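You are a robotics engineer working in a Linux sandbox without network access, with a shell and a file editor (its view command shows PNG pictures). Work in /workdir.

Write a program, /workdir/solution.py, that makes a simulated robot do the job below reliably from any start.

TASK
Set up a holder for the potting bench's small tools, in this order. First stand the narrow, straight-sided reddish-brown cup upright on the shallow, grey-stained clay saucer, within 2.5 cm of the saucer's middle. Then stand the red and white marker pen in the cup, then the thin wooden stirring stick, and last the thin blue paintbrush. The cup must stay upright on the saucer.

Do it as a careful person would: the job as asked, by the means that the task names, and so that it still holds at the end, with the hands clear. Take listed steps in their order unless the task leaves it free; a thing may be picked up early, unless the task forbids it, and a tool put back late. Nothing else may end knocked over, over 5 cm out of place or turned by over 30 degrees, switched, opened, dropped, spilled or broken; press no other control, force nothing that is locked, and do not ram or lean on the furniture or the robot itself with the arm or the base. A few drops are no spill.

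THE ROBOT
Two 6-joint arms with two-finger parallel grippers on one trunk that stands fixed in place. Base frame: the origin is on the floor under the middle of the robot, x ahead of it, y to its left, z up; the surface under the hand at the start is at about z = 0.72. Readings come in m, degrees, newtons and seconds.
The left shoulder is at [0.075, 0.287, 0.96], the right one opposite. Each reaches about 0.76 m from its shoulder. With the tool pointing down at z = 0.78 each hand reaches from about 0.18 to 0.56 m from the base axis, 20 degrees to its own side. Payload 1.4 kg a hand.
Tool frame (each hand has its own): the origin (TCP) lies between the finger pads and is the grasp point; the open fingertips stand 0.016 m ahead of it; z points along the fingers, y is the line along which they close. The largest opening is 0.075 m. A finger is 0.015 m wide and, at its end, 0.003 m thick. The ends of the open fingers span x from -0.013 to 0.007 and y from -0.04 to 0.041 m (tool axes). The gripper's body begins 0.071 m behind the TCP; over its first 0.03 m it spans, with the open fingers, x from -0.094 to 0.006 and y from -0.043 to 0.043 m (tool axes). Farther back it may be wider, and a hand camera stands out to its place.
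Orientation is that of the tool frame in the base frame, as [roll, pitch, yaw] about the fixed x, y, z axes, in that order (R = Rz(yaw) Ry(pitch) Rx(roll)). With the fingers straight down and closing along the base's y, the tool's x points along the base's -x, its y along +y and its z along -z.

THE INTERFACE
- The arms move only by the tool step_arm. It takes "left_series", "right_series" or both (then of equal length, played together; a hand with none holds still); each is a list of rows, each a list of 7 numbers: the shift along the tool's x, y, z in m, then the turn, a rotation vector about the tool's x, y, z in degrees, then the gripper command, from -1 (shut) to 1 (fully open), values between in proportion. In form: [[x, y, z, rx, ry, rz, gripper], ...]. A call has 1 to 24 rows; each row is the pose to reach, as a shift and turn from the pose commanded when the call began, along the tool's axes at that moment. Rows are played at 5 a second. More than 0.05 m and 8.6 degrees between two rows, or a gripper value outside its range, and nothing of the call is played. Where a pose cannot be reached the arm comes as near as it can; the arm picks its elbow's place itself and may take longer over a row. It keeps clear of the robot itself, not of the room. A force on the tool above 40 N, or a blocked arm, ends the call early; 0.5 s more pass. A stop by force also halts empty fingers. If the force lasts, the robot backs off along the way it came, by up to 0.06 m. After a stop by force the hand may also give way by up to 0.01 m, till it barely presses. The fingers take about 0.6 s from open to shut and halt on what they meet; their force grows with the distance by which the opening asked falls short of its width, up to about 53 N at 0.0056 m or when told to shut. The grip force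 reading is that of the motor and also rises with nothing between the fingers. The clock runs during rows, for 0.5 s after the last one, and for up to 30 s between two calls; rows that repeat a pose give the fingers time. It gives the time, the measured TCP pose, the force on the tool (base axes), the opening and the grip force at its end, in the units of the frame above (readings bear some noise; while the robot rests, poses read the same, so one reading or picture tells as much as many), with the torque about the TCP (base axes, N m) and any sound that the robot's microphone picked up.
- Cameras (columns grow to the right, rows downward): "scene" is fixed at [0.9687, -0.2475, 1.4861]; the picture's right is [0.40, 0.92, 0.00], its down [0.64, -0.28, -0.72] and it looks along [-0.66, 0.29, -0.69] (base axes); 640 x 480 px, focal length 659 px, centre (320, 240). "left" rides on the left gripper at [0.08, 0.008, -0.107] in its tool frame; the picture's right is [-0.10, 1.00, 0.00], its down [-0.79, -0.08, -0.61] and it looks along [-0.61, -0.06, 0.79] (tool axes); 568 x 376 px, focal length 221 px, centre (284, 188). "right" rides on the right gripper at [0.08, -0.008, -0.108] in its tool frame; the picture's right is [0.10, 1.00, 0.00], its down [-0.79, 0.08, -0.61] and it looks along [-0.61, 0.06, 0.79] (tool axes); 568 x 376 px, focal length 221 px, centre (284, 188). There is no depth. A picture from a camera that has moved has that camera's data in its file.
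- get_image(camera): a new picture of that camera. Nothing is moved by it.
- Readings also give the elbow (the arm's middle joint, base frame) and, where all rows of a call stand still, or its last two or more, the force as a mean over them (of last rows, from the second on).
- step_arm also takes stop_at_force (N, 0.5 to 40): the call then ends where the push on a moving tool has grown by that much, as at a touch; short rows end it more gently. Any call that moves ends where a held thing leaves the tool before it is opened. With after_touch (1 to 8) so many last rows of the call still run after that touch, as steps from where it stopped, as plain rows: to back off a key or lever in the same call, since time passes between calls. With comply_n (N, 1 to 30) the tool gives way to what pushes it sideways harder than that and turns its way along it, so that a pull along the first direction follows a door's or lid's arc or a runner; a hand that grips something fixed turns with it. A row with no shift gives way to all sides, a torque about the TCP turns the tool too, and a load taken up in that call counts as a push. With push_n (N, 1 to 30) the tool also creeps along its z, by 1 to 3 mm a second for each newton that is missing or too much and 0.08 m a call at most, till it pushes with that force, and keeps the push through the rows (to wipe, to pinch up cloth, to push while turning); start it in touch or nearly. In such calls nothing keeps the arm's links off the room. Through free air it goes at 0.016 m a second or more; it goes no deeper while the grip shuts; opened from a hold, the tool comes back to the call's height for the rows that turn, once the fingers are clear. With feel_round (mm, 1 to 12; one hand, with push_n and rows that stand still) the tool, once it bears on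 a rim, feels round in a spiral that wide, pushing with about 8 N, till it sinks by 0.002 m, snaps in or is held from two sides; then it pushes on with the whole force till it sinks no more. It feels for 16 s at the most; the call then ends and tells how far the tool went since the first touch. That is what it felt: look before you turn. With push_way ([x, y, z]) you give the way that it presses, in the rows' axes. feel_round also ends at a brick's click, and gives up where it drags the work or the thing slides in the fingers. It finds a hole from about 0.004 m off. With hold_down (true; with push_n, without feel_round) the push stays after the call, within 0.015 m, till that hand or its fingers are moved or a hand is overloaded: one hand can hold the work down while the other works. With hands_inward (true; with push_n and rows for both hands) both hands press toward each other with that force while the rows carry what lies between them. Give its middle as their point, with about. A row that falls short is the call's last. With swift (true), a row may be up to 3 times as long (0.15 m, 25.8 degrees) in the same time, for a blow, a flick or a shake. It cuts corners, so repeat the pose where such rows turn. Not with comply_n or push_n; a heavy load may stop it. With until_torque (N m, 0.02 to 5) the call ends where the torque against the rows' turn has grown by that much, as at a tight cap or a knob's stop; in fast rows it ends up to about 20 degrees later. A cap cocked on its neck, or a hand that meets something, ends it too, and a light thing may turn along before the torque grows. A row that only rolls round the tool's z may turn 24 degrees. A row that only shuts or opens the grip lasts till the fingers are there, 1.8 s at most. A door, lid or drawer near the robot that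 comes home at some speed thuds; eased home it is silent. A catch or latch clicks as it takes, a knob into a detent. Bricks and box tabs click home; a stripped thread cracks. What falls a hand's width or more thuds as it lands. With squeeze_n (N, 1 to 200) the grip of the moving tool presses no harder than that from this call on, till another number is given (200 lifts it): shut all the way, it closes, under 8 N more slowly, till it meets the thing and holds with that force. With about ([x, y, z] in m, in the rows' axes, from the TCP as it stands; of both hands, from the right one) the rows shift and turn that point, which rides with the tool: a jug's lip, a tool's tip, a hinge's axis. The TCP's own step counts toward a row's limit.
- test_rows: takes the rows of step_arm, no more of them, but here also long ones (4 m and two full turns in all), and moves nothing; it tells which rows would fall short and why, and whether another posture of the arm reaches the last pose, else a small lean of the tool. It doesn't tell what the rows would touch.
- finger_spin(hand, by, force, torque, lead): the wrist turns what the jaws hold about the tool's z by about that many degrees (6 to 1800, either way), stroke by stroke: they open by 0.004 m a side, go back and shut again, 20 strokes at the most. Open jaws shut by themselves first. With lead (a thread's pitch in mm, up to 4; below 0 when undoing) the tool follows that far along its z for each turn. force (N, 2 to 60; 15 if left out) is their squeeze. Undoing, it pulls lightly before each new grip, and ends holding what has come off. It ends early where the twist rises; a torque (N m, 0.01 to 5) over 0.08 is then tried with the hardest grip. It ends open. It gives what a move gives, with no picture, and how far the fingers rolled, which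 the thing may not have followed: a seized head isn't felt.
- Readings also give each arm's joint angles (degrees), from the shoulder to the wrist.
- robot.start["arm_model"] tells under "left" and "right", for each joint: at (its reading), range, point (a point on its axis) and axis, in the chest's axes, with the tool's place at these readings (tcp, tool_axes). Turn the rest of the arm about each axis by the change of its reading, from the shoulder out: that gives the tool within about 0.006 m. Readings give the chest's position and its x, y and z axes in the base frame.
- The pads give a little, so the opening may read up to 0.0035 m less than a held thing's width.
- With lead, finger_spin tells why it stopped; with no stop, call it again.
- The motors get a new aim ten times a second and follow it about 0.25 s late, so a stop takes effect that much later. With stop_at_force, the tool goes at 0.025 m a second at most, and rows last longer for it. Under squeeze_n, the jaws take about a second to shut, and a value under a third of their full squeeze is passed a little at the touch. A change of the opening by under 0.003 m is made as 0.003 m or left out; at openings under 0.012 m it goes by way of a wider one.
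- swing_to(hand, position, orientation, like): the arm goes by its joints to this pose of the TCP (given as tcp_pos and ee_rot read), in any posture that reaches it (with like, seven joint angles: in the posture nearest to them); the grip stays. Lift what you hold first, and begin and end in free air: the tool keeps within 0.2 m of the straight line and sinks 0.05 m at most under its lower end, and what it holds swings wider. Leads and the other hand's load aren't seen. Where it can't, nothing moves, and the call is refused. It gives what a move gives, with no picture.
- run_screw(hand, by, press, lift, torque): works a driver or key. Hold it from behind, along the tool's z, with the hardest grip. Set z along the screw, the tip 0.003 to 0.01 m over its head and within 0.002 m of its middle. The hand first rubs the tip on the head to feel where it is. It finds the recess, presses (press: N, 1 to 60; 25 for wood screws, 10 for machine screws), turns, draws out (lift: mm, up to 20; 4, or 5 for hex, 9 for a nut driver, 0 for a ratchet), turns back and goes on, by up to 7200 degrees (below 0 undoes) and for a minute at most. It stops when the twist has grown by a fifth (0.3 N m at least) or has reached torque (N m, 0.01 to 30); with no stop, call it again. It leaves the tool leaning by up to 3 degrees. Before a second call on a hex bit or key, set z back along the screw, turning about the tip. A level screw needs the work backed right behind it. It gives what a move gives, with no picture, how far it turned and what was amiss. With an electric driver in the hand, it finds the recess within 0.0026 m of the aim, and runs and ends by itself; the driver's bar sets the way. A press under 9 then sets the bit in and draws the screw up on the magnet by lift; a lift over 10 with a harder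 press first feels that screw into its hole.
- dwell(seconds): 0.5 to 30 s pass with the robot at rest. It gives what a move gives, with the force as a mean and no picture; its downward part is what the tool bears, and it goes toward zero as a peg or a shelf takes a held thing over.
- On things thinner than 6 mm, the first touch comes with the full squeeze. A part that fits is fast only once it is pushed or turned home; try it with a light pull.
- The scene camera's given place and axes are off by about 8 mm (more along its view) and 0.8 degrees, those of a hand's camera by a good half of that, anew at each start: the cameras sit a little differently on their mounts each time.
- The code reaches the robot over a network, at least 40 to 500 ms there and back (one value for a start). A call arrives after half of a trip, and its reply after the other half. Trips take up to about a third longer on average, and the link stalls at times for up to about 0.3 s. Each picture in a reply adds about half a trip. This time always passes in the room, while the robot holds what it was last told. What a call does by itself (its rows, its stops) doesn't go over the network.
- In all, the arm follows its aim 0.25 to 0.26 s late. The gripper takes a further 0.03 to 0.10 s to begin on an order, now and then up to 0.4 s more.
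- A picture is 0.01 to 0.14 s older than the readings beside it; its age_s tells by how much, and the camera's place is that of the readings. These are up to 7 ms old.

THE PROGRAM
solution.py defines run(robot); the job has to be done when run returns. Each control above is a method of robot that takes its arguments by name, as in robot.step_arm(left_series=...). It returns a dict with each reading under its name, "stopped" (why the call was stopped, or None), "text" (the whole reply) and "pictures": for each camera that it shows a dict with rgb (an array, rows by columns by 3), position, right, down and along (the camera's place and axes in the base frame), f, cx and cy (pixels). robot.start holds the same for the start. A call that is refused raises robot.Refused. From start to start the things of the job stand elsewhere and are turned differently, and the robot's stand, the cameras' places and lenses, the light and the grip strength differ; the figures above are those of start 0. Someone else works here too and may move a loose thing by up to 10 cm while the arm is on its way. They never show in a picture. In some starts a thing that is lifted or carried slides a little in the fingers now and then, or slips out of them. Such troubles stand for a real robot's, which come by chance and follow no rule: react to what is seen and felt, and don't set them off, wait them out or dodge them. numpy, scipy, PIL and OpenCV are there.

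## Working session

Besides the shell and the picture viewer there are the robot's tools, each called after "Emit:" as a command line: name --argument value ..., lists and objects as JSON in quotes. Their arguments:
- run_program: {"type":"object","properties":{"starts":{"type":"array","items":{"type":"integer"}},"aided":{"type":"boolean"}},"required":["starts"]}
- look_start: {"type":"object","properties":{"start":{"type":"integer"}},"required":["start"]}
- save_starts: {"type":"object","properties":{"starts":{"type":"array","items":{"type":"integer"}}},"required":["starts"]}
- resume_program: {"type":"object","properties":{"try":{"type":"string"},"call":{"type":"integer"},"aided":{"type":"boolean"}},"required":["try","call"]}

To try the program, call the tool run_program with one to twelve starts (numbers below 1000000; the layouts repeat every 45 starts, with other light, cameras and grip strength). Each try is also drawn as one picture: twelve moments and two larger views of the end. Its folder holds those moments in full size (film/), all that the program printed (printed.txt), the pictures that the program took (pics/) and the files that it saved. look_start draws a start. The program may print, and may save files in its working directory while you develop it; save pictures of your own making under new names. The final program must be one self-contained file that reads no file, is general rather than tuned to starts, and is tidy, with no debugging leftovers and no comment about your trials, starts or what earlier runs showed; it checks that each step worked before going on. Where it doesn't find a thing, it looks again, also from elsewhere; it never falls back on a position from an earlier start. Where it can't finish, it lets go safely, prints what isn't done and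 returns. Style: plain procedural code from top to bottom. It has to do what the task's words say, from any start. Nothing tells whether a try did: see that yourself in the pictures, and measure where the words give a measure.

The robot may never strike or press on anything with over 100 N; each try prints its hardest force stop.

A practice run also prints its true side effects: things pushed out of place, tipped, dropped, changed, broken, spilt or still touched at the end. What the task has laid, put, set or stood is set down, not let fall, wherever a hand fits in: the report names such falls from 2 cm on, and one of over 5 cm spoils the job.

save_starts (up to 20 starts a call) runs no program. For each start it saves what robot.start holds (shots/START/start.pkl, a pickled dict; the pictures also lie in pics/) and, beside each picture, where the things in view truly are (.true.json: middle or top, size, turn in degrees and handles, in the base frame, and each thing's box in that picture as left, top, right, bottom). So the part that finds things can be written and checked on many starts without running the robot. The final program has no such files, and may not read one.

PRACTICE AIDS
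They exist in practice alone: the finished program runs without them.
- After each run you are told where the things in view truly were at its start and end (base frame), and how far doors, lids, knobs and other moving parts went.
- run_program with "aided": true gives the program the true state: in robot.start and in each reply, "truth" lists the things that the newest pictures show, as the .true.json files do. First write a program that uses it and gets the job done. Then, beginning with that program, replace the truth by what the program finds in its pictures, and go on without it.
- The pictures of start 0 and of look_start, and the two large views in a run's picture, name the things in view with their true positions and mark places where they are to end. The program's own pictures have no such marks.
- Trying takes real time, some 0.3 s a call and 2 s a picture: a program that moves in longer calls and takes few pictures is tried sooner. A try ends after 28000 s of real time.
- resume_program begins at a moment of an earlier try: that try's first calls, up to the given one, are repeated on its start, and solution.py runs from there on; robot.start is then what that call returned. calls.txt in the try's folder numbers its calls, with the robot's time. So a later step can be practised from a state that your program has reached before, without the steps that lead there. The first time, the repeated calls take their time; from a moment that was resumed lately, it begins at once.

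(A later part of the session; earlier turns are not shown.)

View /workdir/tmp/v.png

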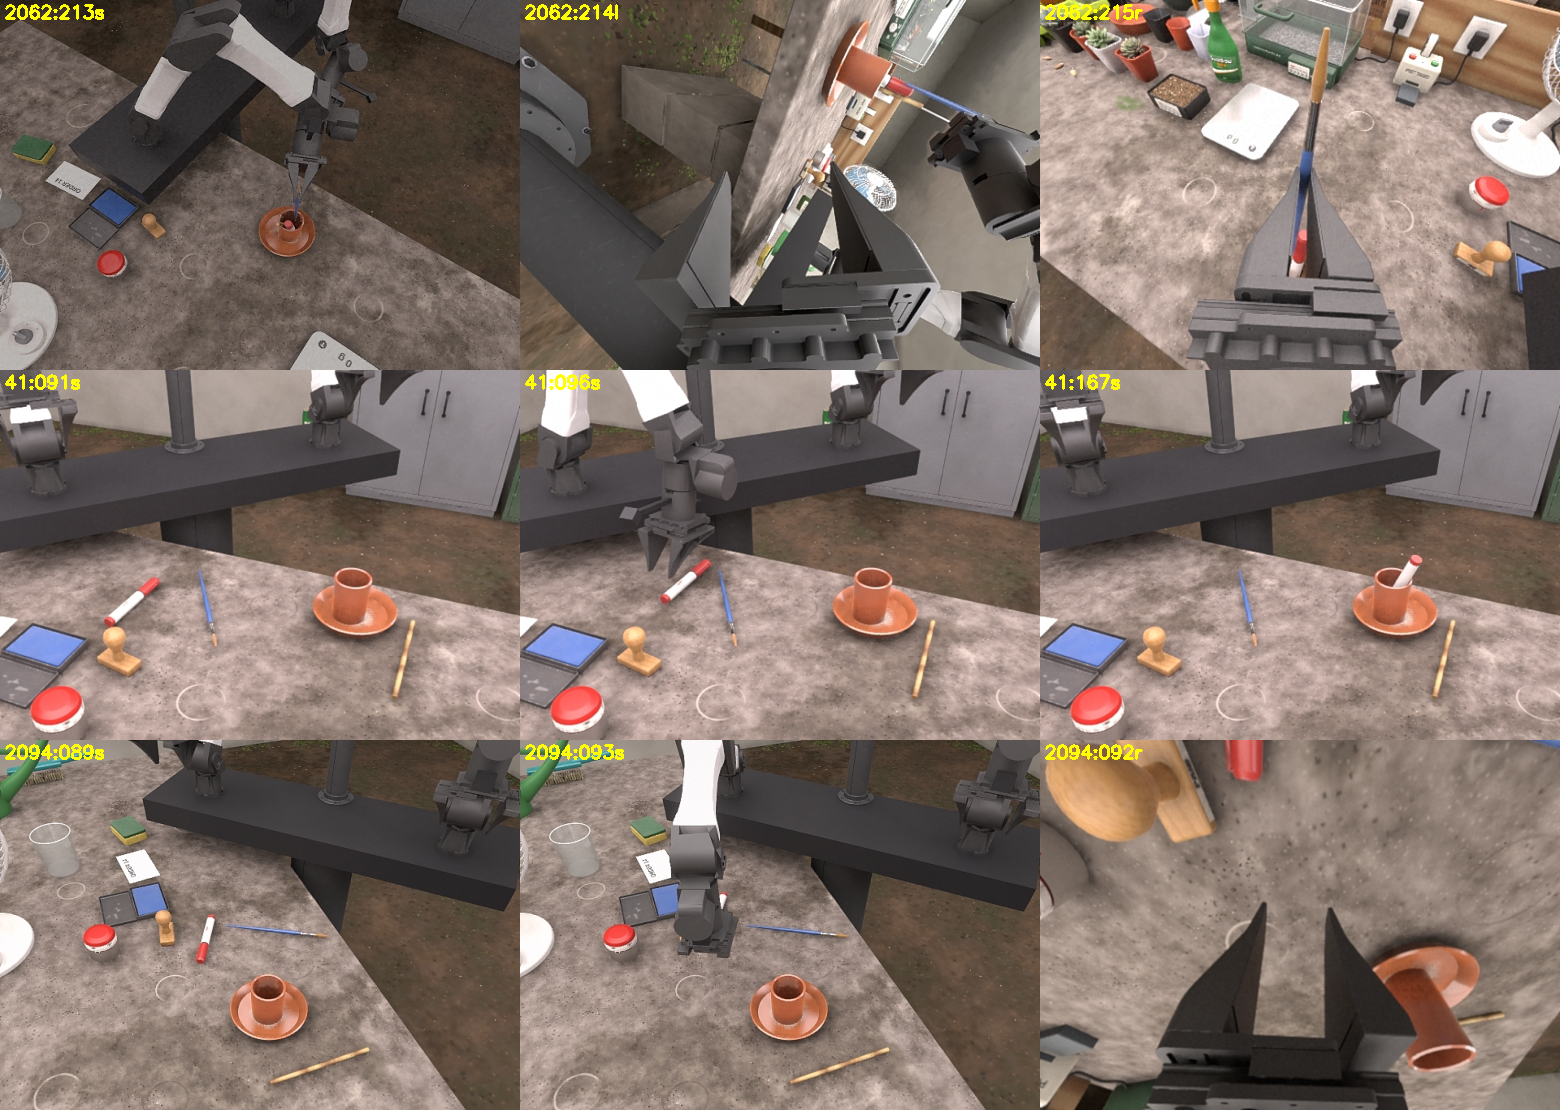

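Emit:
run_program --starts '[638,639,640,641,642,643,644,645]'

```text
start 638: the program ran to its end; ended at 541 s after 213 calls; force stops 0; side effects: none; picture: runs/031_start638/film.png
truly, at the start (base frame, m): stick cup middle [0.672, -0.101, 0.76], turned 50.0 degrees; clay saucer middle [0.476, 0.08, 0.73], turned -52.0 degrees; marker pen middle [0.363, -0.066, 0.729], turned -76.0 degrees; stirring stick middle [0.544, 0.135, 0.724], turned -135.0 degrees; art brush middle [0.284, -0.13, 0.725], turned -45.0 degrees; rubber stamp middle [0.385, -0.265, 0.759], turned -144.0 degrees; ink pad middle [0.332, -0.389, 0.728], turned -135.0 degrees; dial middle [0.477, -0.357, 0.768], turned to 0.0 degrees (shut 0.0, open 355.0); kitchen timer middle [0.477, -0.357, 0.737], turned -135.0 degrees; index card middle [0.198, -0.474, 0.721], turned -128.0 degrees
truly, at the end (base frame, m): stick cup middle [0.477, 0.081, 0.765], turned 92.0 degrees; clay saucer middle [0.476, 0.08, 0.73], turned -52.0 degrees; marker pen middle [0.483, 0.069, 0.796], turned 112.0 degrees; stirring stick middle [0.473, 0.057, 0.811], turned 5.0 degrees; art brush middle [0.506, 0.066, 0.829], turned -40.0 degrees; ink pad middle [0.332, -0.389, 0.728], turned -135.0 degrees; rubber stamp middle [0.385, -0.265, 0.759], turned -144.0 degrees; index card middle [0.198, -0.474, 0.721], turned -128.0 degrees; dial middle [0.477, -0.357, 0.768], turned to 0.0 degrees (shut 0.0, open 355.0); kitchen timer middle [0.477, -0.357, 0.737], turned -135.0 degrees; sponge middle [0.085, -0.58, 0.736]; mixing beaker middle [0.283, -0.636, 0.775], turned -135.0 degrees
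truly, parts that move: dial turns from 0 (shut) to 355 (open) degrees: 0 at the start, 0 to 0 on the way, 0 at the end; bench scale tare button slides from 0 (shut) to 2 (open) mm: -0 at the start, -0 to -0 on the way, -0 at the end; desk fan vanes turns from 0 (shut) to 180 (open) degrees: 0 at the start, 0 to 0 on the way, 0 at the end; desk fan speed dial turns from 0 (shut) to 120 (open) degrees: 0 at the start, 0 to 0 on the way, 0 at the end; thermostat dial turns from 0 (shut) to 180 (open) degrees: 0 at the start, 0 to 0 on the way, 0 at the end; propagator vent slides from 0 (shut) to 45 (open) mm: 0 at the start, 0 to 0 on the way, 0 at the end; printer print key slides from 0 (shut) to 4 (open) mm: -0 at the start, -0 to -0 on the way, -0 at the end; propagator lid turns from 0 (shut) to 105 (open) degrees: -0 at the start, -0 to -0 on the way, -0 at the end
Interrupted: the brush is not to be seen where it should be.
The cup stands on the saucer with the three tools in it.

start 639: the program ran to its end; ended at 471 s after 183 calls; force stops 0; side effects: none; picture: runs/031_start639/film.png
truly, at the start (base frame, m): stick cup middle [0.626, -0.121, 0.76], turned 130.0 degrees; clay saucer middle [0.475, -0.03, 0.73], turned 179.0 degrees; marker pen middle [0.324, -0.231, 0.729], turned -119.0 degrees; stirring stick middle [0.579, 0.17, 0.724], turned -135.0 degrees; art brush middle [0.325, 0.039, 0.725], turned 55.0 degrees; rubber stamp middle [0.421, -0.23, 0.759], turned -144.0 degrees; ink pad middle [0.368, -0.353, 0.728], turned -135.0 degrees; dial middle [0.513, -0.322, 0.768], turned to 0.0 degrees (shut 0.0, open 355.0); kitchen timer middle [0.513, -0.322, 0.737], turned -135.0 degrees; index card middle [0.233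, -0.438, 0.721], turned -128.0 degrees
truly, at the end (base frame, m): stick cup middle [0.477, -0.028, 0.765], turned 159.0 degrees; clay saucer middle [0.475, -0.03, 0.73], turned 179.0 degrees; marker pen middle [0.491, -0.032, 0.796], turned 162.0 degrees; stirring stick middle [0.498, -0.016, 0.811], turned 106.0 degrees; art brush middle [0.483, 0.006, 0.827], turned 69.0 degrees; index card middle [0.233, -0.438, 0.721], turned -128.0 degrees; ink pad middle [0.368, -0.353, 0.728], turned -135.0 degrees; rubber stamp middle [0.421, -0.23, 0.759], turned -144.0 degrees; sponge middle [0.12, -0.544, 0.736]; dial middle [0.513, -0.322, 0.768], turned to 0.0 degrees (shut 0.0, open 355.0); mixing beaker middle [0.318, -0.601, 0.775], turned -135.0 degrees; kitchen timer middle [0.513, -0.322, 0.737], turned -135.0 degrees
truly, parts that move: dial turns from 0 (shut) to 355 (open) degrees: 0 at the start, 0 to 0 on the way, 0 at the end; bench scale tare button slides from 0 (shut) to 2 (open) mm: -0 at the start, -0 to -0 on the way, -0 at the end; desk fan vanes turns from 0 (shut) to 180 (open) degrees: 0 at the start, 0 to 0 on the way, 0 at the end; desk fan speed dial turns from 0 (shut) to 120 (open) degrees: 0 at the start, 0 to 0 on the way, 0 at the end; printer print key slides from 0 (shut) to 4 (open) mm: -0 at the start, -0 to -0 on the way, -0 at the end; thermostat dial turns from 0 (shut) to 180 (open) degrees: 0 at the start, 0 to 0 on the way, 0 at the end; printer power key slides from 0 (shut) to 4 (open) mm: -0 at the start, -0 to -0 on the way, -0 at the end
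The cup stands on the saucer with the three tools in it.

start 640: the program ran to its end; ended at 628 s after 229 calls; force stops 0; side effects: none; picture: runs/031_start640/film.png
truly, at the start (base frame, m): stick cup middle [0.582, -0.254, 0.76], turned -97.0 degrees; clay saucer middle [0.475, -0.034, 0.73], turned -51.0 degrees; marker pen middle [0.421, -0.218, 0.729], turned 133.0 degrees; stirring stick middle [0.544, 0.135, 0.724], turned -135.0 degrees; art brush middle [0.262, -0.025, 0.725], turned -127.0 degrees; mixing beaker middle [0.283, -0.636, 0.775], turned -135.0 degrees; index card middle [0.198, -0.474, 0.721], turned -128.0 degrees; sponge middle [0.085, -0.58, 0.736]; ink pad middle [0.332, -0.389, 0.728], turned -135.0 degrees; dial middle [0.477, -0.357, 0.768], turned to 0.0 degrees (shut 0.0, open 355.0); rubber stamp middle [0.385, -0.265, 0.759], turned -144.0 degrees; kitchen timer middle [0.477, -0.357, 0.737], turned -135.0 degrees; desk fan middle [0.577, -0.598, 0.919], turned 149.0 degrees
truly, at the end (base frame, m): stick cup middle [0.475, -0.031, 0.765], turned -39.0 degrees; clay saucer middle [0.475, -0.034, 0.73], turned -51.0 degrees; marker pen middle [0.49, -0.036, 0.796], turned -9.0 degrees; stirring stick middle [0.476, -0.055, 0.81], turned -12.0 degrees; art brush middle [0.448, -0.011, 0.829], turned 159.0 degrees; ink pad middle [0.332, -0.389, 0.728], turned -135.0 degrees; rubber stamp middle [0.385, -0.265, 0.759], turned -144.0 degrees; index card middle [0.198, -0.474, 0.721], turned -128.0 degrees; dial middle [0.477, -0.357, 0.768], turned to 0.0 degrees (shut 0.0, open 355.0); kitchen timer middle [0.477, -0.357, 0.737], turned -135.0 degrees; sponge middle [0.085, -0.58, 0.736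]; mixing beaker middle [0.283, -0.636, 0.775], turned -135.0 degrees
truly, parts that move: dial turns from 0 (shut) to 355 (open) degrees: 0 at the start, 0 to 0 on the way, 0 at the end; bench scale tare button slides from 0 (shut) to 2 (open) mm: -0 at the start, -0 to -0 on the way, -0 at the end; desk fan vanes turns from 0 (shut) to 180 (open) degrees: 0 at the start, 0 to 0 on the way, 0 at the end; desk fan speed dial turns from 0 (shut) to 120 (open) degrees: 0 at the start, 0 to 0 on the way, 0 at the end; printer print key slides from 0 (shut) to 4 (open) mm: -0 at the start, -0 to -0 on the way, -0 at the end; printer power key slides from 0 (shut) to 4 (open) mm: -0 at the start, -0 to -0 on the way, -0 at the end; thermostat dial turns from 0 (shut) to 180 (open) degrees: 0 at the start, 0 to 0 on the way, 0 at the end
Interrupted: the brush has moved.
The cup stands on the saucer with the three tools in it.

start 641: the program ran to its end; ended at 461 s after 184 calls; force stops 0; side effects: none; picture: runs/031_start641/film.png
truly, at the start (base frame, m): stick cup middle [0.484, -0.17, 0.76], turned -84.0 degrees; clay saucer middle [0.493, 0.015, 0.73], turned 122.0 degrees; marker pen middle [0.235, -0.1, 0.729], turned 21.0 degrees; stirring stick middle [0.579, 0.17, 0.724], turned -135.0 degrees; art brush middle [0.407, 0.096, 0.725], turned 39.0 degrees; mixing beaker middle [0.318, -0.601, 0.775], turned -135.0 degrees; index card middle [0.233, -0.438, 0.721], turned -128.0 degrees; sponge middle [0.12, -0.544, 0.736]; ink pad middle [0.368, -0.353, 0.728], turned -135.0 degrees; dial middle [0.513, -0.322, 0.768], turned to 0.0 degrees (shut 0.0, open 355.0); desk fan vanes middle [0.634, -0.527, 0.985], turned to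 0.0 degrees (shut 0.0, open 180.0); rubber stamp middle [0.421, -0.23, 0.759], turned -144.0 degrees; kitchen timer middle [0.513, -0.322, 0.737], turned -135.0 degrees; desk fan middle [0.613, -0.563, 0.919], turned 149.0 degrees
truly, at the end (base frame, m): stick cup middle [0.494, 0.016, 0.765], turned -50.0 degrees; clay saucer middle [0.493, 0.015, 0.73], turned 122.0 degrees; marker pen middle [0.505, 0.012, 0.794], turned -46.0 degrees; stirring stick middle [0.494, 0.039, 0.811], turned 3.0 degrees; art brush middle [0.489, 0.047, 0.833], turned 65.0 degrees; index card middle [0.233, -0.438, 0.721], turned -128.0 degrees; ink pad middle [0.368, -0.353, 0.728], turned -135.0 degrees; rubber stamp middle [0.421, -0.23, 0.759], turned -144.0 degrees; sponge middle [0.12, -0.544, 0.736]; dial middle [0.513, -0.322, 0.768], turned to 0.0 degrees (shut 0.0, open 355.0); mixing beaker middle [0.318, -0.601, 0.775], turned -135.0 degrees; kitchen timer middle [0.513, -0.322, 0.737], turned -135.0 degrees
truly, parts that move: dial turns from 0 (shut) to 355 (open) degrees: 0 at the start, 0 to 0 on the way, 0 at the end; desk fan vanes turns from 0 (shut) to 180 (open) degrees: 0 at the start, 0 to 0 on the way, 0 at the end; bench scale tare button slides from 0 (shut) to 2 (open) mm: -0 at the start, -0 to -0 on the way, -0 at the end; desk fan speed dial turns from 0 (shut) to 120 (open) degrees: 0 at the start, 0 to 0 on the way, 0 at the end; thermostat dial turns from 0 (shut) to 180 (open) degrees: 0 at the start, 0 to 0 on the way, 0 at the end
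The cup stands on the saucer with the three tools in it.

start 642: the program ran to its end; ended at 734 s after 267 calls; force stops 0; side effects: none; picture: runs/031_start642/film.png
truly, at the start (base frame, m): stick cup middle [0.694, -0.1, 0.76], turned -17.0 degrees; clay saucer middle [0.525, 0.17, 0.73], turned -124.0 degrees; marker pen middle [0.431, -0.119, 0.729], turned 23.0 degrees; stirring stick middle [0.615, 0.206, 0.724], turned -135.0 degrees; art brush middle [0.255, -0.002, 0.725], turned 96.0 degrees; mixing beaker middle [0.354, -0.566, 0.775], turned -135.0 degrees; index card middle [0.269, -0.403, 0.721], turned -128.0 degrees; sponge middle [0.156, -0.509, 0.736]; ink pad middle [0.403, -0.318, 0.728], turned -135.0 degrees; desk fan vanes middle [0.67, -0.492, 0.985], turned to 0.0 degrees (shut 0.0, open 180.0); dial middle [0.548, -0.286, 0.768], turned to 0.0 degrees (shut 0.0, open 355.0); rubber stamp middle [0.456, -0.194, 0.759], turned -144.0 degrees; desk fan middle [0.648, -0.527, 0.919], turned 149.0 degrees; kitchen timer middle [0.548, -0.286, 0.737], turned -135.0 degrees
truly, at the end (base frame, m): stick cup middle [0.529, 0.17, 0.765], turned 34.0 degrees; clay saucer middle [0.525, 0.17, 0.73], turned -124.0 degrees; marker pen middle [0.538, 0.159, 0.795], turned -42.0 degrees; stirring stick middle [0.521, 0.194, 0.812], turned 132.0 degrees; art brush middle [0.512, 0.146, 0.83], turned -113.0 degrees; index card middle [0.269, -0.403, 0.721], turned -128.0 degrees; ink pad middle [0.403, -0.318, 0.728], turned -135.0 degrees; sponge middle [0.156, -0.509, 0.736]; rubber stamp middle [0.456, -0.194, 0.759], turned -144.0 degrees; mixing beaker middle [0.354, -0.566, 0.775], turned -135.0 degrees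; dial middle [0.548, -0.286, 0.768], turned to 0.0 degrees (shut 0.0, open 355.0); kitchen timer middle [0.548, -0.286, 0.737], turned -135.0 degrees
truly, parts that move: desk fan vanes turns from 0 (shut) to 180 (open) degrees: 0 at the start, 0 to 0 on the way, 0 at the end; dial turns from 0 (shut) to 355 (open) degrees: 0 at the start, 0 to 0 on the way, 0 at the end; desk fan speed dial turns from 0 (shut) to 120 (open) degrees: 0 at the start, 0 to 0 on the way, 0 at the end; bench scale tare button slides from 0 (shut) to 2 (open) mm: -0 at the start, -0 to -0 on the way, -0 at the end; propagator vent slides from 0 (shut) to 45 (open) mm: 0 at the start, 0 to 0 on the way, 0 at the end; thermostat dial turns from 0 (shut) to 180 (open) degrees: 0 at the start, 0 to 0 on the way, 0 at the end; printer power key slides from 0 (shut) to 4 (open) mm: -0 at the start, -0 to -0 on the way, -0 at the end
Interrupted: the right arm stopped: stopped in row 12 (right hand): the held thing left the tool; the commanded pose is now the measured one.
Interrupted: the brush is not to be seen where it should be.
The cup stands on the saucer with the three tools in it.

start 643: the program ran to its end; ended at 610 s after 227 calls; force stops 0; side effects: none; picture: runs/031_start643/film.png
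truly, at the start (base frame, m): stick cup middle [0.702, -0.013, 0.76], turned -122.0 degrees; clay saucer middle [0.516, 0.092, 0.73], turned -139.0 degrees; marker pen middle [0.336, -0.047, 0.729], turned -123.0 degrees; stirring stick middle [0.615, 0.205, 0.724], turned -135.0 degrees; art brush middle [0.307, 0.007, 0.725], turned -133.0 degrees; mixing beaker middle [0.354, -0.566, 0.775], turned -135.0 degrees; index card middle [0.269, -0.403, 0.721], turned -128.0 degrees; sponge middle [0.156, -0.509, 0.736]; ink pad middle [0.403, -0.318, 0.728], turned -135.0 degrees; dial middle [0.548, -0.286, 0.768], turned to 0.0 degrees (shut 0.0, open 355.0); rubber stamp middle [0.456, -0.194, 0.759], turned -144.0 degrees; desk fan vanes middle [0.669, -0.492, 0.985], turned to 0.0 degrees (shut 0.0, open 180.0); kitchen timer middle [0.548, -0.286, 0.737], turned -135.0 degrees; desk fan middle [0.648, -0.527, 0.919], turned 149.0 degrees
truly, at the end (base frame, m): stick cup middle [0.519, 0.093, 0.765], turned -106.0 degrees; clay saucer middle [0.516, 0.092, 0.73], turned -139.0 degrees; marker pen middle [0.524, 0.083, 0.794], turned -50.0 degrees; stirring stick middle [0.541, 0.084, 0.812], turned 8.0 degrees; art brush middle [0.523, 0.075, 0.838], turned -28.0 degrees; index card middle [0.269, -0.403, 0.721], turned -128.0 degrees; ink pad middle [0.403, -0.318, 0.728], turned -135.0 degrees; sponge middle [0.156, -0.509, 0.736]; rubber stamp middle [0.456, -0.194, 0.759], turned -144.0 degrees; mixing beaker middle [0.354, -0.566, 0.775], turned -135.0 degrees; dial middle [0.548, -0.286, 0.768], turned to 0.0 degrees (shut 0.0, open 355.0); kitchen timer middle [0.548, -0.286, 0.737], turned -135.0 degrees
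truly, parts that move: dial turns from 0 (shut) to 355 (open) degrees: 0 at the start, 0 to 0 on the way, 0 at the end; desk fan vanes turns from 0 (shut) to 180 (open) degrees: 0 at the start, 0 to 0 on the way, 0 at the end; bench scale tare button slides from 0 (shut) to 2 (open) mm: -0 at the start, -0 to -0 on the way, -0 at the end; desk fan speed dial turns from 0 (shut) to 120 (open) degrees: 0 at the start, 0 to 0 on the way, 0 at the end; printer print key slides from 0 (shut) to 4 (open) mm: -0 at the start, -0 to -0 on the way, -0 at the end; thermostat dial turns from 0 (shut) to 180 (open) degrees: 0 at the start, 0 to 0 on the way, 0 at the end
Interrupted: the left arm stopped: stopped in row 6 (left hand): the held thing left the tool; the commanded pose is now the measured one.
The cup stands on the saucer with the three tools in it.

start 644: the program ran to its end; ended at 702 s after 256 calls; force stops 0; side effects: none; picture: runs/031_start644/film.png
truly, at the start (base frame, m): stick cup middle [0.626, -0.177, 0.76], turned -153.0 degrees; clay saucer middle [0.473, -0.013, 0.73], turned -138.0 degrees; marker pen middle [0.395, -0.153, 0.729], turned -23.0 degrees; stirring stick middle [0.544, 0.135, 0.724], turned -135.0 degrees; art brush middle [0.24, -0.124, 0.725], turned 32.0 degrees; rubber stamp middle [0.385, -0.265, 0.759], turned -144.0 degrees; ink pad middle [0.332, -0.389, 0.728], turned -135.0 degrees; dial middle [0.477, -0.357, 0.768], turned to 0.0 degrees (shut 0.0, open 355.0); kitchen timer middle [0.477, -0.357, 0.737], turned -135.0 degrees; index card middle [0.198, -0.474, 0.721], turned -128.0 degrees
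truly, at the end (base frame, m): stick cup middle [0.471, -0.012, 0.765], turned -132.0 degrees; clay saucer middle [0.473, -0.013, 0.73], turned -138.0 degrees; marker pen middle [0.48, -0.023, 0.796], turned 130.0 degrees; stirring stick middle [0.493, -0.02, 0.812], turned 13.0 degrees; art brush middle [0.491, 0.015, 0.829], turned 35.0 degrees; ink pad middle [0.332, -0.389, 0.728], turned -135.0 degrees; rubber stamp middle [0.385, -0.265, 0.759], turned -144.0 degrees; index card middle [0.198, -0.474, 0.721], turned -128.0 degrees; dial middle [0.477, -0.357, 0.768], turned to 0.0 degrees (shut 0.0, open 355.0); kitchen timer middle [0.477, -0.357, 0.737], turned -135.0 degrees; mixing beaker middle [0.283, -0.636, 0.775], turned -135.0 degrees
truly, parts that move: dial turns from 0 (shut) to 355 (open) degrees: 0 at the start, 0 to 0 on the way, 0 at the end; bench scale tare button slides from 0 (shut) to 2 (open) mm: -0 at the start, -0 to -0 on the way, -0 at the end; desk fan vanes turns from 0 (shut) to 180 (open) degrees: 0 at the start, 0 to 0 on the way, 0 at the end; desk fan speed dial turns from 0 (shut) to 120 (open) degrees: 0 at the start, 0 to 0 on the way, 0 at the end; thermostat dial turns from 0 (shut) to 180 (open) degrees: 0 at the start, 0 to 0 on the way, 0 at the end; printer power key slides from 0 (shut) to 4 (open) mm: -0 at the start, -0 to -0 on the way, -0 at the end; printer print key slides from 0 (shut) to 4 (open) mm: -0 at the start, -0 to -0 on the way, -0 at the end
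Interrupted: the marker has moved.
Interrupted: the left arm stopped: stopped in row 7 (left hand): the held thing left the tool; the commanded pose is now the measured one.
The cup stands on the saucer with the three tools in it.

start 645: the program ran to its end; ended at 606 s after 222 calls; force stops 0; side effects: none; picture: runs/031_start645/film.png
truly, at the start (base frame, m): stick cup middle [0.652, -0.197, 0.76], turned 134.0 degrees; clay saucer middle [0.528, 0.034, 0.73], turned 123.0 degrees; marker pen middle [0.3, -0.229, 0.729], turned 55.0 degrees; stirring stick middle [0.579, 0.17, 0.724], turned -135.0 degrees; art brush middle [0.316, -0.005, 0.725], turned 56.0 degrees; rubber stamp middle [0.421, -0.23, 0.759], turned -144.0 degrees; ink pad middle [0.368, -0.353, 0.728], turned -135.0 degrees; dial middle [0.513, -0.322, 0.768], turned to 0.0 degrees (shut 0.0, open 355.0); kitchen timer middle [0.513, -0.322, 0.737], turned -135.0 degrees; index card middle [0.233, -0.438, 0.721], turned -128.0 degrees
truly, at the end (base frame, m): stick cup middle [0.529, 0.038, 0.765], turned 167.0 degrees; clay saucer middle [0.528, 0.034, 0.73], turned 123.0 degrees; marker pen middle [0.542, 0.035, 0.795], turned -32.0 degrees; stirring stick middle [0.532, 0.061, 0.81], turned 163.0 degrees; art brush middle [0.501, 0.058, 0.827], turned 138.0 degrees; index card middle [0.233, -0.438, 0.721], turned -128.0 degrees; ink pad middle [0.368, -0.353, 0.728], turned -135.0 degrees; rubber stamp middle [0.421, -0.23, 0.759], turned -144.0 degrees; dial middle [0.513, -0.322, 0.768], turned to 0.0 degrees (shut 0.0, open 355.0); mixing beaker middle [0.318, -0.601, 0.775], turned -135.0 degrees; kitchen timer middle [0.513, -0.322, 0.737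], turned -135.0 degrees
truly, parts that move: dial turns from 0 (shut) to 355 (open) degrees: 0 at the start, 0 to 0 on the way, 0 at the end; bench scale tare button slides from 0 (shut) to 2 (open) mm: -0 at the start, -0 to -0 on the way, -0 at the end; desk fan vanes turns from 0 (shut) to 180 (open) degrees: 0 at the start, 0 to 0 on the way, 0 at the end; desk fan speed dial turns from 0 (shut) to 120 (open) degrees: 0 at the start, 0 to 0 on the way, 0 at the end; printer print key slides from 0 (shut) to 4 (open) mm: -0 at the start, -0 to -0 on the way, -0 at the end; thermostat dial turns from 0 (shut) to 180 (open) degrees: 0 at the start, 0 to 0 on the way, 0 at the end; printer power key slides from 0 (shut) to 4 (open) mm: -0 at the start, -0 to -0 on the way, -0 at the end
Interrupted: the stick has moved.
The cup stands on the saucer with the three tools in it.
```

```bash
cd /workdir && cmp solution.py tmp/final_v4.py && wc -l solution.py && python -m pyflakes solution.py 2>/dev/null; grep -n -i -E "open\(|imwrite|\.save|pickle|truth|debug|trial|start [0-9]" solution.py | head; ls runs | tail -10
```

```text
1498 solution.py
030_start41
030_start637
031_start638
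031_start639
031_start640
031_start641
031_start642
031_start643
031_start644
031_start645
```

Emit:
run_program --starts '[646,647,648,649,650,651,652,653]'

```text
start 646: the program ran to its end; ended at 649 s after 225 calls; force stops 0; side effects: none; picture: runs/032_start646/film.png
truly, at the start (base frame, m): stick cup middle [0.714, -0.12, 0.76], turned -137.0 degrees; clay saucer middle [0.536, 0.055, 0.73], turned -33.0 degrees; marker pen middle [0.301, -0.11, 0.729], turned 88.0 degrees; stirring stick middle [0.579, 0.17, 0.724], turned -135.0 degrees; art brush middle [0.433, -0.008, 0.725], turned -53.0 degrees; rubber stamp middle [0.421, -0.23, 0.759], turned -144.0 degrees; ink pad middle [0.368, -0.353, 0.728], turned -135.0 degrees; dial middle [0.513, -0.322, 0.768], turned to 0.0 degrees (shut 0.0, open 355.0); kitchen timer middle [0.513, -0.322, 0.737], turned -135.0 degrees; index card middle [0.233, -0.438, 0.721], turned -128.0 degrees
truly, at the end (base frame, m): stick cup middle [0.534, 0.057, 0.765], turned -112.0 degrees; clay saucer middle [0.536, 0.055, 0.73], turned -33.0 degrees; marker pen middle [0.548, 0.053, 0.796], turned -9.0 degrees; stirring stick middle [0.548, 0.037, 0.811], turned 12.0 degrees; art brush middle [0.53, 0.023, 0.828], turned -82.0 degrees; index card middle [0.233, -0.438, 0.721], turned -128.0 degrees; ink pad middle [0.368, -0.353, 0.728], turned -135.0 degrees; rubber stamp middle [0.421, -0.23, 0.759], turned -144.0 degrees; sponge middle [0.12, -0.544, 0.736]; dial middle [0.513, -0.322, 0.768], turned to 0.0 degrees (shut 0.0, open 355.0); mixing beaker middle [0.318, -0.601, 0.775], turned -135.0 degrees; kitchen timer middle [0.513, -0.322, 0.737], turned -135.0 degrees
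truly, parts that move: dial turns from 0 (shut) to 355 (open) degrees: 0 at the start, 0 to 0 on the way, 0 at the end; bench scale tare button slides from 0 (shut) to 2 (open) mm: -0 at the start, -0 to -0 on the way, -0 at the end; desk fan vanes turns from 0 (shut) to 180 (open) degrees: 0 at the start, 0 to 0 on the way, 0 at the end; desk fan speed dial turns from 0 (shut) to 120 (open) degrees: 0 at the start, 0 to 0 on the way, 0 at the end; printer print key slides from 0 (shut) to 4 (open) mm: -0 at the start, -0 to -0 on the way, -0 at the end; thermostat dial turns from 0 (shut) to 180 (open) degrees: 0 at the start, 0 to 0 on the way, 0 at the end; printer power key slides from 0 (shut) to 4 (open) mm: -0 at the start, -0 to -0 on the way, -0 at the end; propagator vent slides from 0 (shut) to 45 (open) mm: 0 at the start, 0 to 0 on the way, 0 at the end
Interrupted: the stick has moved.
The cup stands on the saucer with the three tools in it.

start 647: the program ran to its end; ended at 833 s after 305 calls; force stops 0; side effects: none; picture: runs/032_start647/film.png
truly, at the start (base frame, m): stick cup middle [0.538, 0.206, 0.76], turned -22.0 degrees; clay saucer middle [0.533, -0.027, 0.73], turned -54.0 degrees; marker pen middle [0.629, -0.142, 0.729], turned -111.0 degrees; stirring stick middle [0.325, 0.085, 0.724], turned -45.0 degrees; art brush middle [0.486, -0.261, 0.725], turned -31.0 degrees; plant mister trigger middle [0.334, 0.588, 0.9], turned to -0.0 degrees (shut 0.0, open 20.0); plant mister middle [0.36, 0.573, 0.832], turned -30.0 degrees; sown seed pan middle [0.233, 0.488, 0.74], turned -42.0 degrees; potted many-leaved echeveria middle [0.139, 0.627, 0.767], turned -46.0 degrees; bench scale middle [0.403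, 0.375, 0.729], turned -45.0 degrees; plant pot middle [0.318, 0.7, 0.755], turned -47.0 degrees; bench scale tare button middle [0.381, 0.275, 0.739], slid to -0.0 (shut 0.0, open 0.002); potted star-shaped haworthia middle [0.062, 0.686, 0.77], turned -47.0 degrees; plant pot middle [0.254, 0.764, 0.753], turned -39.0 degrees; hopper gate handle middle [0.418, 0.842, 0.859], slid to -0.0 (shut 0.0, open 0.04); thermostat dial middle [0.611, 0.459, 0.743], turned to 0.0 degrees (shut 0.0, open 180.0)
truly, at the end (base frame, m): stick cup middle [0.533, -0.03, 0.765], turned -67.0 degrees; clay saucer middle [0.533, -0.027, 0.73], turned -54.0 degrees; marker pen middle [0.545, -0.024, 0.794], turned -5.0 degrees; stirring stick middle [0.555, -0.038, 0.81], turned -90.0 degrees; art brush middle [0.561, -0.046, 0.831], turned -7.0 degrees; bench scale tare button middle [0.381, 0.275, 0.739], slid to -0.0 (shut 0.0, open 0.002); sown seed pan middle [0.233, 0.488, 0.74], turned -42.0 degrees; plant mister trigger middle [0.334, 0.588, 0.9], turned to -0.0 degrees (shut 0.0, open 20.0); bench scale middle [0.403, 0.375, 0.729], turned -45.0 degrees; plant mister middle [0.36, 0.573, 0.832], turned -30.0 degrees; potted many-leaved echeveria middle [0.139, 0.627, 0.767], turned -46.0 degrees
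truly, parts that move: plant mister trigger turns from 0 (shut) to 20 (open) degrees: -0 at the start, -0 to -0 on the way, -0 at the end; bench scale tare button slides from 0 (shut) to 2 (open) mm: -0 at the start, -0 to -0 on the way, -0 at the end; hopper gate handle slides from 0 (shut) to 40 (open) mm: -0 at the start, -0 to -0 on the way, -0 at the end; thermostat dial turns from 0 (shut) to 180 (open) degrees: 0 at the start, 0 to 0 on the way, 0 at the end; propagator vent slides from 0 (shut) to 45 (open) mm: 0 at the start, 0 to 0 on the way, 0 at the end; dial turns from 0 (shut) to 355 (open) degrees: 0 at the start, 0 to 0 on the way, 0 at the end; printer power key slides from 0 (shut) to 4 (open) mm: -0 at the start, -0 to -0 on the way, -0 at the end; printer print key slides from 0 (shut) to 4 (open) mm: -0 at the start, -0 to -0 on the way, -0 at the end
Interrupted: the right arm stopped: stopped in row 6 (right hand): the held thing left the tool; the commanded pose is now the measured one.
Interrupted: the right arm stopped: stopped in row 11 (right hand): the held thing left the tool; the commanded pose is now the measured one.
Interrupted: the brush is not to be seen where it should be.
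The cup stands on the saucer with the three tools in it.

start 648: the program ran to its end; ended at 755 s after 261 calls; force stops 0; side effects: none; picture: runs/032_start648/film.png
truly, at the start (base frame, m): stick cup middle [0.527, -0.138, 0.76], turned -58.0 degrees; clay saucer middle [0.502, 0.096, 0.73], turned -123.0 degrees; marker pen middle [0.368, -0.139, 0.729], turned -14.0 degrees; stirring stick middle [0.579, 0.17, 0.724], turned -135.0 degrees; art brush middle [0.297, -0.034, 0.725], turned -140.0 degrees; mixing beaker middle [0.318, -0.601, 0.775], turned -135.0 degrees; index card middle [0.233, -0.438, 0.721], turned -128.0 degrees; ink pad middle [0.368, -0.353, 0.728], turned -135.0 degrees; dial middle [0.513, -0.322, 0.768], turned to 0.0 degrees (shut 0.0, open 355.0); desk fan vanes middle [0.634, -0.527, 0.985], turned to 0.0 degrees (shut 0.0, open 180.0); rubber stamp middle [0.421, -0.23, 0.759], turned -144.0 degrees; kitchen timer middle [0.513, -0.322, 0.737], turned -135.0 degrees; desk fan middle [0.613, -0.563, 0.919], turned 149.0 degrees
truly, at the end (base frame, m): stick cup middle [0.5, 0.096, 0.765], turned -2.0 degrees; clay saucer middle [0.502, 0.096, 0.73], turned -123.0 degrees; marker pen middle [0.513, 0.09, 0.796], turned -56.0 degrees; stirring stick middle [0.509, 0.118, 0.81], turned 59.0 degrees; art brush middle [0.467, 0.101, 0.828], turned 164.0 degrees; index card middle [0.233, -0.438, 0.721], turned -128.0 degrees; ink pad middle [0.368, -0.353, 0.728], turned -135.0 degrees; rubber stamp middle [0.421, -0.23, 0.759], turned -144.0 degrees; dial middle [0.513, -0.322, 0.768], turned to 0.0 degrees (shut 0.0, open 355.0); mixing beaker middle [0.318, -0.601, 0.775], turned -135.0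 degrees; kitchen timer middle [0.513, -0.322, 0.737], turned -135.0 degrees
truly, parts that move: dial turns from 0 (shut) to 355 (open) degrees: 0 at the start, 0 to 0 on the way, 0 at the end; desk fan vanes turns from 0 (shut) to 180 (open) degrees: 0 at the start, 0 to 0 on the way, 0 at the end; bench scale tare button slides from 0 (shut) to 2 (open) mm: -0 at the start, -0 to -0 on the way, -0 at the end; desk fan speed dial turns from 0 (shut) to 120 (open) degrees: 0 at the start, 0 to 0 on the way, 0 at the end; thermostat dial turns from 0 (shut) to 180 (open) degrees: 0 at the start, 0 to 0 on the way, 0 at the end
Interrupted: the stick has moved.
The cup stands on the saucer with the three tools in it.

start 649: the program ran to its end; ended at 562 s after 188 calls; force stops 0; side effects: none; picture: runs/032_start649/film.png
truly, at the start (base frame, m): stick cup middle [0.701, -0.025, 0.76], turned -68.0 degrees; clay saucer middle [0.513, -0.05, 0.73], turned -38.0 degrees; marker pen middle [0.418, -0.17, 0.729], turned 12.0 degrees; stirring stick middle [0.615, 0.135, 0.724], turned -135.0 degrees; art brush middle [0.349, -0.001, 0.725], turned 53.0 degrees; rubber stamp middle [0.456, -0.265, 0.759], turned -144.0 degrees; ink pad middle [0.403, -0.389, 0.728], turned -135.0 degrees; dial middle [0.548, -0.357, 0.768], turned to 0.0 degrees (shut 0.0, open 355.0); kitchen timer middle [0.548, -0.357, 0.737], turned -135.0 degrees; index card middle [0.269, -0.474, 0.721], turned -128.0 degrees
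truly, at the end (base frame, m): stick cup middle [0.517, -0.047, 0.765], turned -77.0 degrees; clay saucer middle [0.513, -0.05, 0.73], turned -38.0 degrees; marker pen middle [0.532, -0.048, 0.796], turned 152.0 degrees; stirring stick middle [0.517, -0.024, 0.811], turned 5.0 degrees; art brush middle [0.49, -0.025, 0.827], turned 130.0 degrees; index card middle [0.269, -0.474, 0.721], turned -128.0 degrees; ink pad middle [0.403, -0.389, 0.728], turned -135.0 degrees; rubber stamp middle [0.456, -0.265, 0.759], turned -144.0 degrees; sponge middle [0.156, -0.58, 0.736]; dial middle [0.548, -0.357, 0.768], turned to 0.0 degrees (shut 0.0, open 355.0); mixing beaker middle [0.354, -0.636, 0.775], turned -135.0 degrees; kitchen timer middle [0.548, -0.357, 0.737], turned -135.0 degrees
truly, parts that move: dial turns from 0 (shut) to 355 (open) degrees: 0 at the start, 0 to 0 on the way, 0 at the end; bench scale tare button slides from 0 (shut) to 2 (open) mm: -0 at the start, -0 to -0 on the way, -0 at the end; desk fan vanes turns from 0 (shut) to 180 (open) degrees: 0 at the start, 0 to 0 on the way, 0 at the end; thermostat dial turns from 0 (shut) to 180 (open) degrees: 0 at the start, 0 to 0 on the way, 0 at the end; plant mister trigger turns from 0 (shut) to 20 (open) degrees: -0 at the start, -0 to -0 on the way, -0 at the end; desk fan speed dial turns from 0 (shut) to 120 (open) degrees: 0 at the start, 0 to 0 on the way, 0 at the end
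The cup stands on the saucer with the three tools in it.

start 650: the program ran to its end; ended at 558 s after 220 calls; force stops 0; side effects: none; picture: runs/032_start650/film.png
truly, at the start (base frame, m): stick cup middle [0.711, -0.042, 0.76], turned 97.0 degrees; clay saucer middle [0.568, 0.026, 0.73], turned 23.0 degrees; marker pen middle [0.301, -0.132, 0.729], turned 61.0 degrees; stirring stick middle [0.579, 0.17, 0.724], turned -135.0 degrees; art brush middle [0.396, -0.006, 0.725], turned 121.0 degrees; mixing beaker middle [0.318, -0.601, 0.775], turned -135.0 degrees; index card middle [0.233, -0.438, 0.721], turned -128.0 degrees; sponge middle [0.12, -0.544, 0.736]; ink pad middle [0.368, -0.353, 0.728], turned -135.0 degrees; dial middle [0.513, -0.322, 0.768], turned to 0.0 degrees (shut 0.0, open 355.0); rubber stamp middle [0.421, -0.23, 0.759], turned -144.0 degrees; desk fan vanes middle [0.634, -0.527, 0.985], turned to 0.0 degrees (shut 0.0, open 180.0); kitchen timer middle [0.513, -0.322, 0.737], turned -135.0 degrees; desk fan middle [0.613, -0.563, 0.919], turned 149.0 degrees; desk fan speed dial middle [0.649, -0.503, 0.767], turned to 0.0 degrees (shut 0.0, open 120.0)
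truly, at the end (base frame, m): stick cup middle [0.568, 0.025, 0.765], turned 87.0 degrees; clay saucer middle [0.568, 0.026, 0.73], turned 23.0 degrees; marker pen middle [0.577, 0.014, 0.795], turned -25.0 degrees; stirring stick middle [0.545, 0.018, 0.811], turned -13.0 degrees; art brush middle [0.545, 0.011, 0.831], turned -142.0 degrees; index card middle [0.233, -0.438, 0.721], turned -128.0 degrees; ink pad middle [0.368, -0.353, 0.728], turned -135.0 degrees; rubber stamp middle [0.421, -0.23, 0.759], turned -144.0 degrees; sponge middle [0.12, -0.544, 0.736]; dial middle [0.513, -0.322, 0.768], turned to 0.0 degrees (shut 0.0, open 355.0); mixing beaker middle [0.318, -0.601, 0.775], turned -135.0 degrees; kitchen timer middle [0.513, -0.322, 0.737], turned -135.0 degrees
truly, parts that move: dial turns from 0 (shut) to 355 (open) degrees: 0 at the start, 0 to 0 on the way, 0 at the end; desk fan vanes turns from 0 (shut) to 180 (open) degrees: 0 at the start, 0 to 0 on the way, 0 at the end; desk fan speed dial turns from 0 (shut) to 120 (open) degrees: 0 at the start, 0 to 0 on the way, 0 at the end; bench scale tare button slides from 0 (shut) to 2 (open) mm: -0 at the start, -0 to -0 on the way, -0 at the end; propagator vent slides from 0 (shut) to 45 (open) mm: 0 at the start, 0 to 0 on the way, 0 at the end; printer print key slides from 0 (shut) to 4 (open) mm: -0 at the start, -0 to -0 on the way, -0 at the end; propagator lid turns from 0 (shut) to 105 (open) degrees: -0 at the start, -0 to -0 on the way, -0 at the end; thermostat dial turns from 0 (shut) to 180 (open) degrees: 0 at the start, 0 to 0 on the way, 0 at the end
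Interrupted: the stick is not to be seen where it should be.
The cup stands on the saucer with the three tools in it.

start 651: the program ran to its end; ended at 586 s after 229 calls; force stops 0; side effects: none; picture: runs/032_start651/film.png
truly, at the start (base frame, m): stick cup middle [0.598, -0.262, 0.76], turned 179.0 degrees; clay saucer middle [0.502, -0.074, 0.73], turned 52.0 degrees; marker pen middle [0.305, -0.281, 0.729], turned -81.0 degrees; stirring stick middle [0.579, 0.099, 0.724], turned -135.0 degrees; art brush middle [0.268, -0.036, 0.725], turned 37.0 degrees; rubber stamp middle [0.421, -0.301, 0.759], turned -144.0 degrees; ink pad middle [0.368, -0.424, 0.728], turned -135.0 degrees; dial middle [0.513, -0.392, 0.768], turned to 0.0 degrees (shut 0.0, open 355.0); kitchen timer middle [0.513, -0.392, 0.737], turned -135.0 degrees; index card middle [0.233, -0.509, 0.721], turned -128.0 degrees
truly, at the end (base frame, m): stick cup middle [0.506, -0.074, 0.765], turned -131.0 degrees; clay saucer middle [0.502, -0.074, 0.73], turned 52.0 degrees; marker pen middle [0.518, -0.078, 0.796], turned 166.0 degrees; stirring stick middle [0.483, -0.083, 0.811], turned -20.0 degrees; art brush middle [0.528, -0.099, 0.829], turned -31.0 degrees; ink pad middle [0.368, -0.424, 0.728], turned -135.0 degrees; rubber stamp middle [0.421, -0.301, 0.759], turned -144.0 degrees; index card middle [0.233, -0.509, 0.721], turned -128.0 degrees; dial middle [0.513, -0.392, 0.768], turned to 0.0 degrees (shut 0.0, open 355.0); sponge middle [0.12, -0.615, 0.736]; kitchen timer middle [0.513, -0.392, 0.737], turned -135.0 degrees
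truly, parts that move: dial turns from 0 (shut) to 355 (open) degrees: 0 at the start, 0 to 0 on the way, 0 at the end; bench scale tare button slides from 0 (shut) to 2 (open) mm: -0 at the start, -0 to -0 on the way, -0 at the end; desk fan vanes turns from 0 (shut) to 180 (open) degrees: 0 at the start, 0 to 0 on the way, 0 at the end; desk fan speed dial turns from 0 (shut) to 120 (open) degrees: 0 at the start, 0 to 0 on the way, 0 at the end; printer print key slides from 0 (shut) to 4 (open) mm: -0 at the start, -0 to -0 on the way, -0 at the end; printer power key slides from 0 (shut) to 4 (open) mm: -0 at the start, -0 to -0 on the way, -0 at the end; thermostat dial turns from 0 (shut) to 180 (open) degrees: 0 at the start, 0 to 0 on the way, 0 at the end
Interrupted: the brush is not to be seen where it should be.
The cup stands on the saucer with the three tools in it.

start 652: the program ran to its end; ended at 451 s after 181 calls; force stops 0; side effects: none; picture: runs/032_start652/film.png
truly, at the start (base frame, m): stick cup middle [0.563, -0.102, 0.76], turned 76.0 degrees; clay saucer middle [0.504, 0.073, 0.73], turned 37.0 degrees; marker pen middle [0.353, -0.04, 0.729], turned 27.0 degrees; stirring stick middle [0.579, 0.17, 0.724], turned -135.0 degrees; art brush middle [0.306, 0.033, 0.725], turned 54.0 degrees; mixing beaker middle [0.318, -0.601, 0.775], turned -135.0 degrees; index card middle [0.233, -0.438, 0.721], turned -128.0 degrees; sponge middle [0.12, -0.544, 0.736]; ink pad middle [0.368, -0.353, 0.728], turned -135.0 degrees; dial middle [0.513, -0.322, 0.768], turned to 0.0 degrees (shut 0.0, open 355.0); rubber stamp middle [0.421, -0.23, 0.759], turned -144.0 degrees; kitchen timer middle [0.513, -0.322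, 0.737], turned -135.0 degrees; desk fan middle [0.613, -0.563, 0.919], turned 149.0 degrees; desk fan speed dial middle [0.649, -0.503, 0.767], turned to 0.0 degrees (shut 0.0, open 120.0)
truly, at the end (base frame, m): stick cup middle [0.5, 0.076, 0.765], turned 85.0 degrees; clay saucer middle [0.504, 0.073, 0.73], turned 37.0 degrees; marker pen middle [0.511, 0.066, 0.796], turned 133.0 degrees; stirring stick middle [0.523, 0.069, 0.813], turned 18.0 degrees; art brush middle [0.523, 0.101, 0.828], turned 34.0 degrees; index card middle [0.233, -0.438, 0.721], turned -128.0 degrees; ink pad middle [0.368, -0.353, 0.728], turned -135.0 degrees; rubber stamp middle [0.421, -0.23, 0.759], turned -144.0 degrees; dial middle [0.513, -0.322, 0.768], turned to 0.0 degrees (shut 0.0, open 355.0); mixing beaker middle [0.318, -0.601, 0.775], turned -135.0 degrees; kitchen timer middle [0.513, -0.322, 0.737], turned -135.0 degrees
truly, parts that move: dial turns from 0 (shut) to 355 (open) degrees: 0 at the start, 0 to 0 on the way, 0 at the end; desk fan speed dial turns from 0 (shut) to 120 (open) degrees: 0 at the start, 0 to 0 on the way, 0 at the end; bench scale tare button slides from 0 (shut) to 2 (open) mm: -0 at the start, -0 to -0 on the way, -0 at the end; desk fan vanes turns from 0 (shut) to 180 (open) degrees: 0 at the start, 0 to 0 on the way, 0 at the end; thermostat dial turns from 0 (shut) to 180 (open) degrees: 0 at the start, 0 to 0 on the way, 0 at the end
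The cup stands on the saucer with the three tools in it.

start 653: the program ran to its end; ended at 509 s after 192 calls; force stops 0; side effects: none; picture: runs/032_start653/film.png
truly, at the start (base frame, m): stick cup middle [0.705, 0.029, 0.76], turned 31.0 degrees; clay saucer middle [0.502, 0.017, 0.73], turned 122.0 degrees; marker pen middle [0.389, -0.1, 0.729], turned -124.0 degrees; stirring stick middle [0.615, 0.205, 0.724], turned -135.0 degrees; art brush middle [0.349, 0.139, 0.725], turned 37.0 degrees; rubber stamp middle [0.456, -0.194, 0.759], turned -144.0 degrees; ink pad middle [0.403, -0.318, 0.728], turned -135.0 degrees; index card middle [0.269, -0.403, 0.721], turned -128.0 degrees; dial middle [0.548, -0.286, 0.768], turned to 0.0 degrees (shut 0.0, open 355.0); kitchen timer middle [0.548, -0.286, 0.737], turned -135.0 degrees
truly, at the end (base frame, m): stick cup middle [0.505, 0.019, 0.765], turned -1.0 degrees; clay saucer middle [0.502, 0.017, 0.73], turned 122.0 degrees; marker pen middle [0.519, 0.021, 0.795], turned 168.0 degrees; stirring stick middle [0.499, 0.042, 0.811], turned 16.0 degrees; art brush middle [0.47, 0.019, 0.828], turned 166.0 degrees; index card middle [0.269, -0.403, 0.721], turned -128.0 degrees; ink pad middle [0.403, -0.318, 0.728], turned -135.0 degrees; sponge middle [0.156, -0.509, 0.736]; rubber stamp middle [0.456, -0.194, 0.759], turned -144.0 degrees; mixing beaker middle [0.354, -0.566, 0.775], turned -135.0 degrees; dial middle [0.548, -0.286, 0.768], turned to 0.0 degrees (shut 0.0, open 355.0); kitchen timer middle [0.548, -0.286, 0.737], turned -135.0 degrees
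truly, parts that move: dial turns from 0 (shut) to 355 (open) degrees: 0 at the start, 0 to 0 on the way, 0 at the end; desk fan vanes turns from 0 (shut) to 180 (open) degrees: 0 at the start, 0 to 0 on the way, 0 at the end; desk fan speed dial turns from 0 (shut) to 120 (open) degrees: 0 at the start, 0 to 0 on the way, 0 at the end; bench scale tare button slides from 0 (shut) to 2 (open) mm: -0 at the start, -0 to -0 on the way, -0 at the end; thermostat dial turns from 0 (shut) to 180 (open) degrees: 0 at the start, 0 to 0 on the way, 0 at the end
The cup stands on the saucer with the three tools in it.
```

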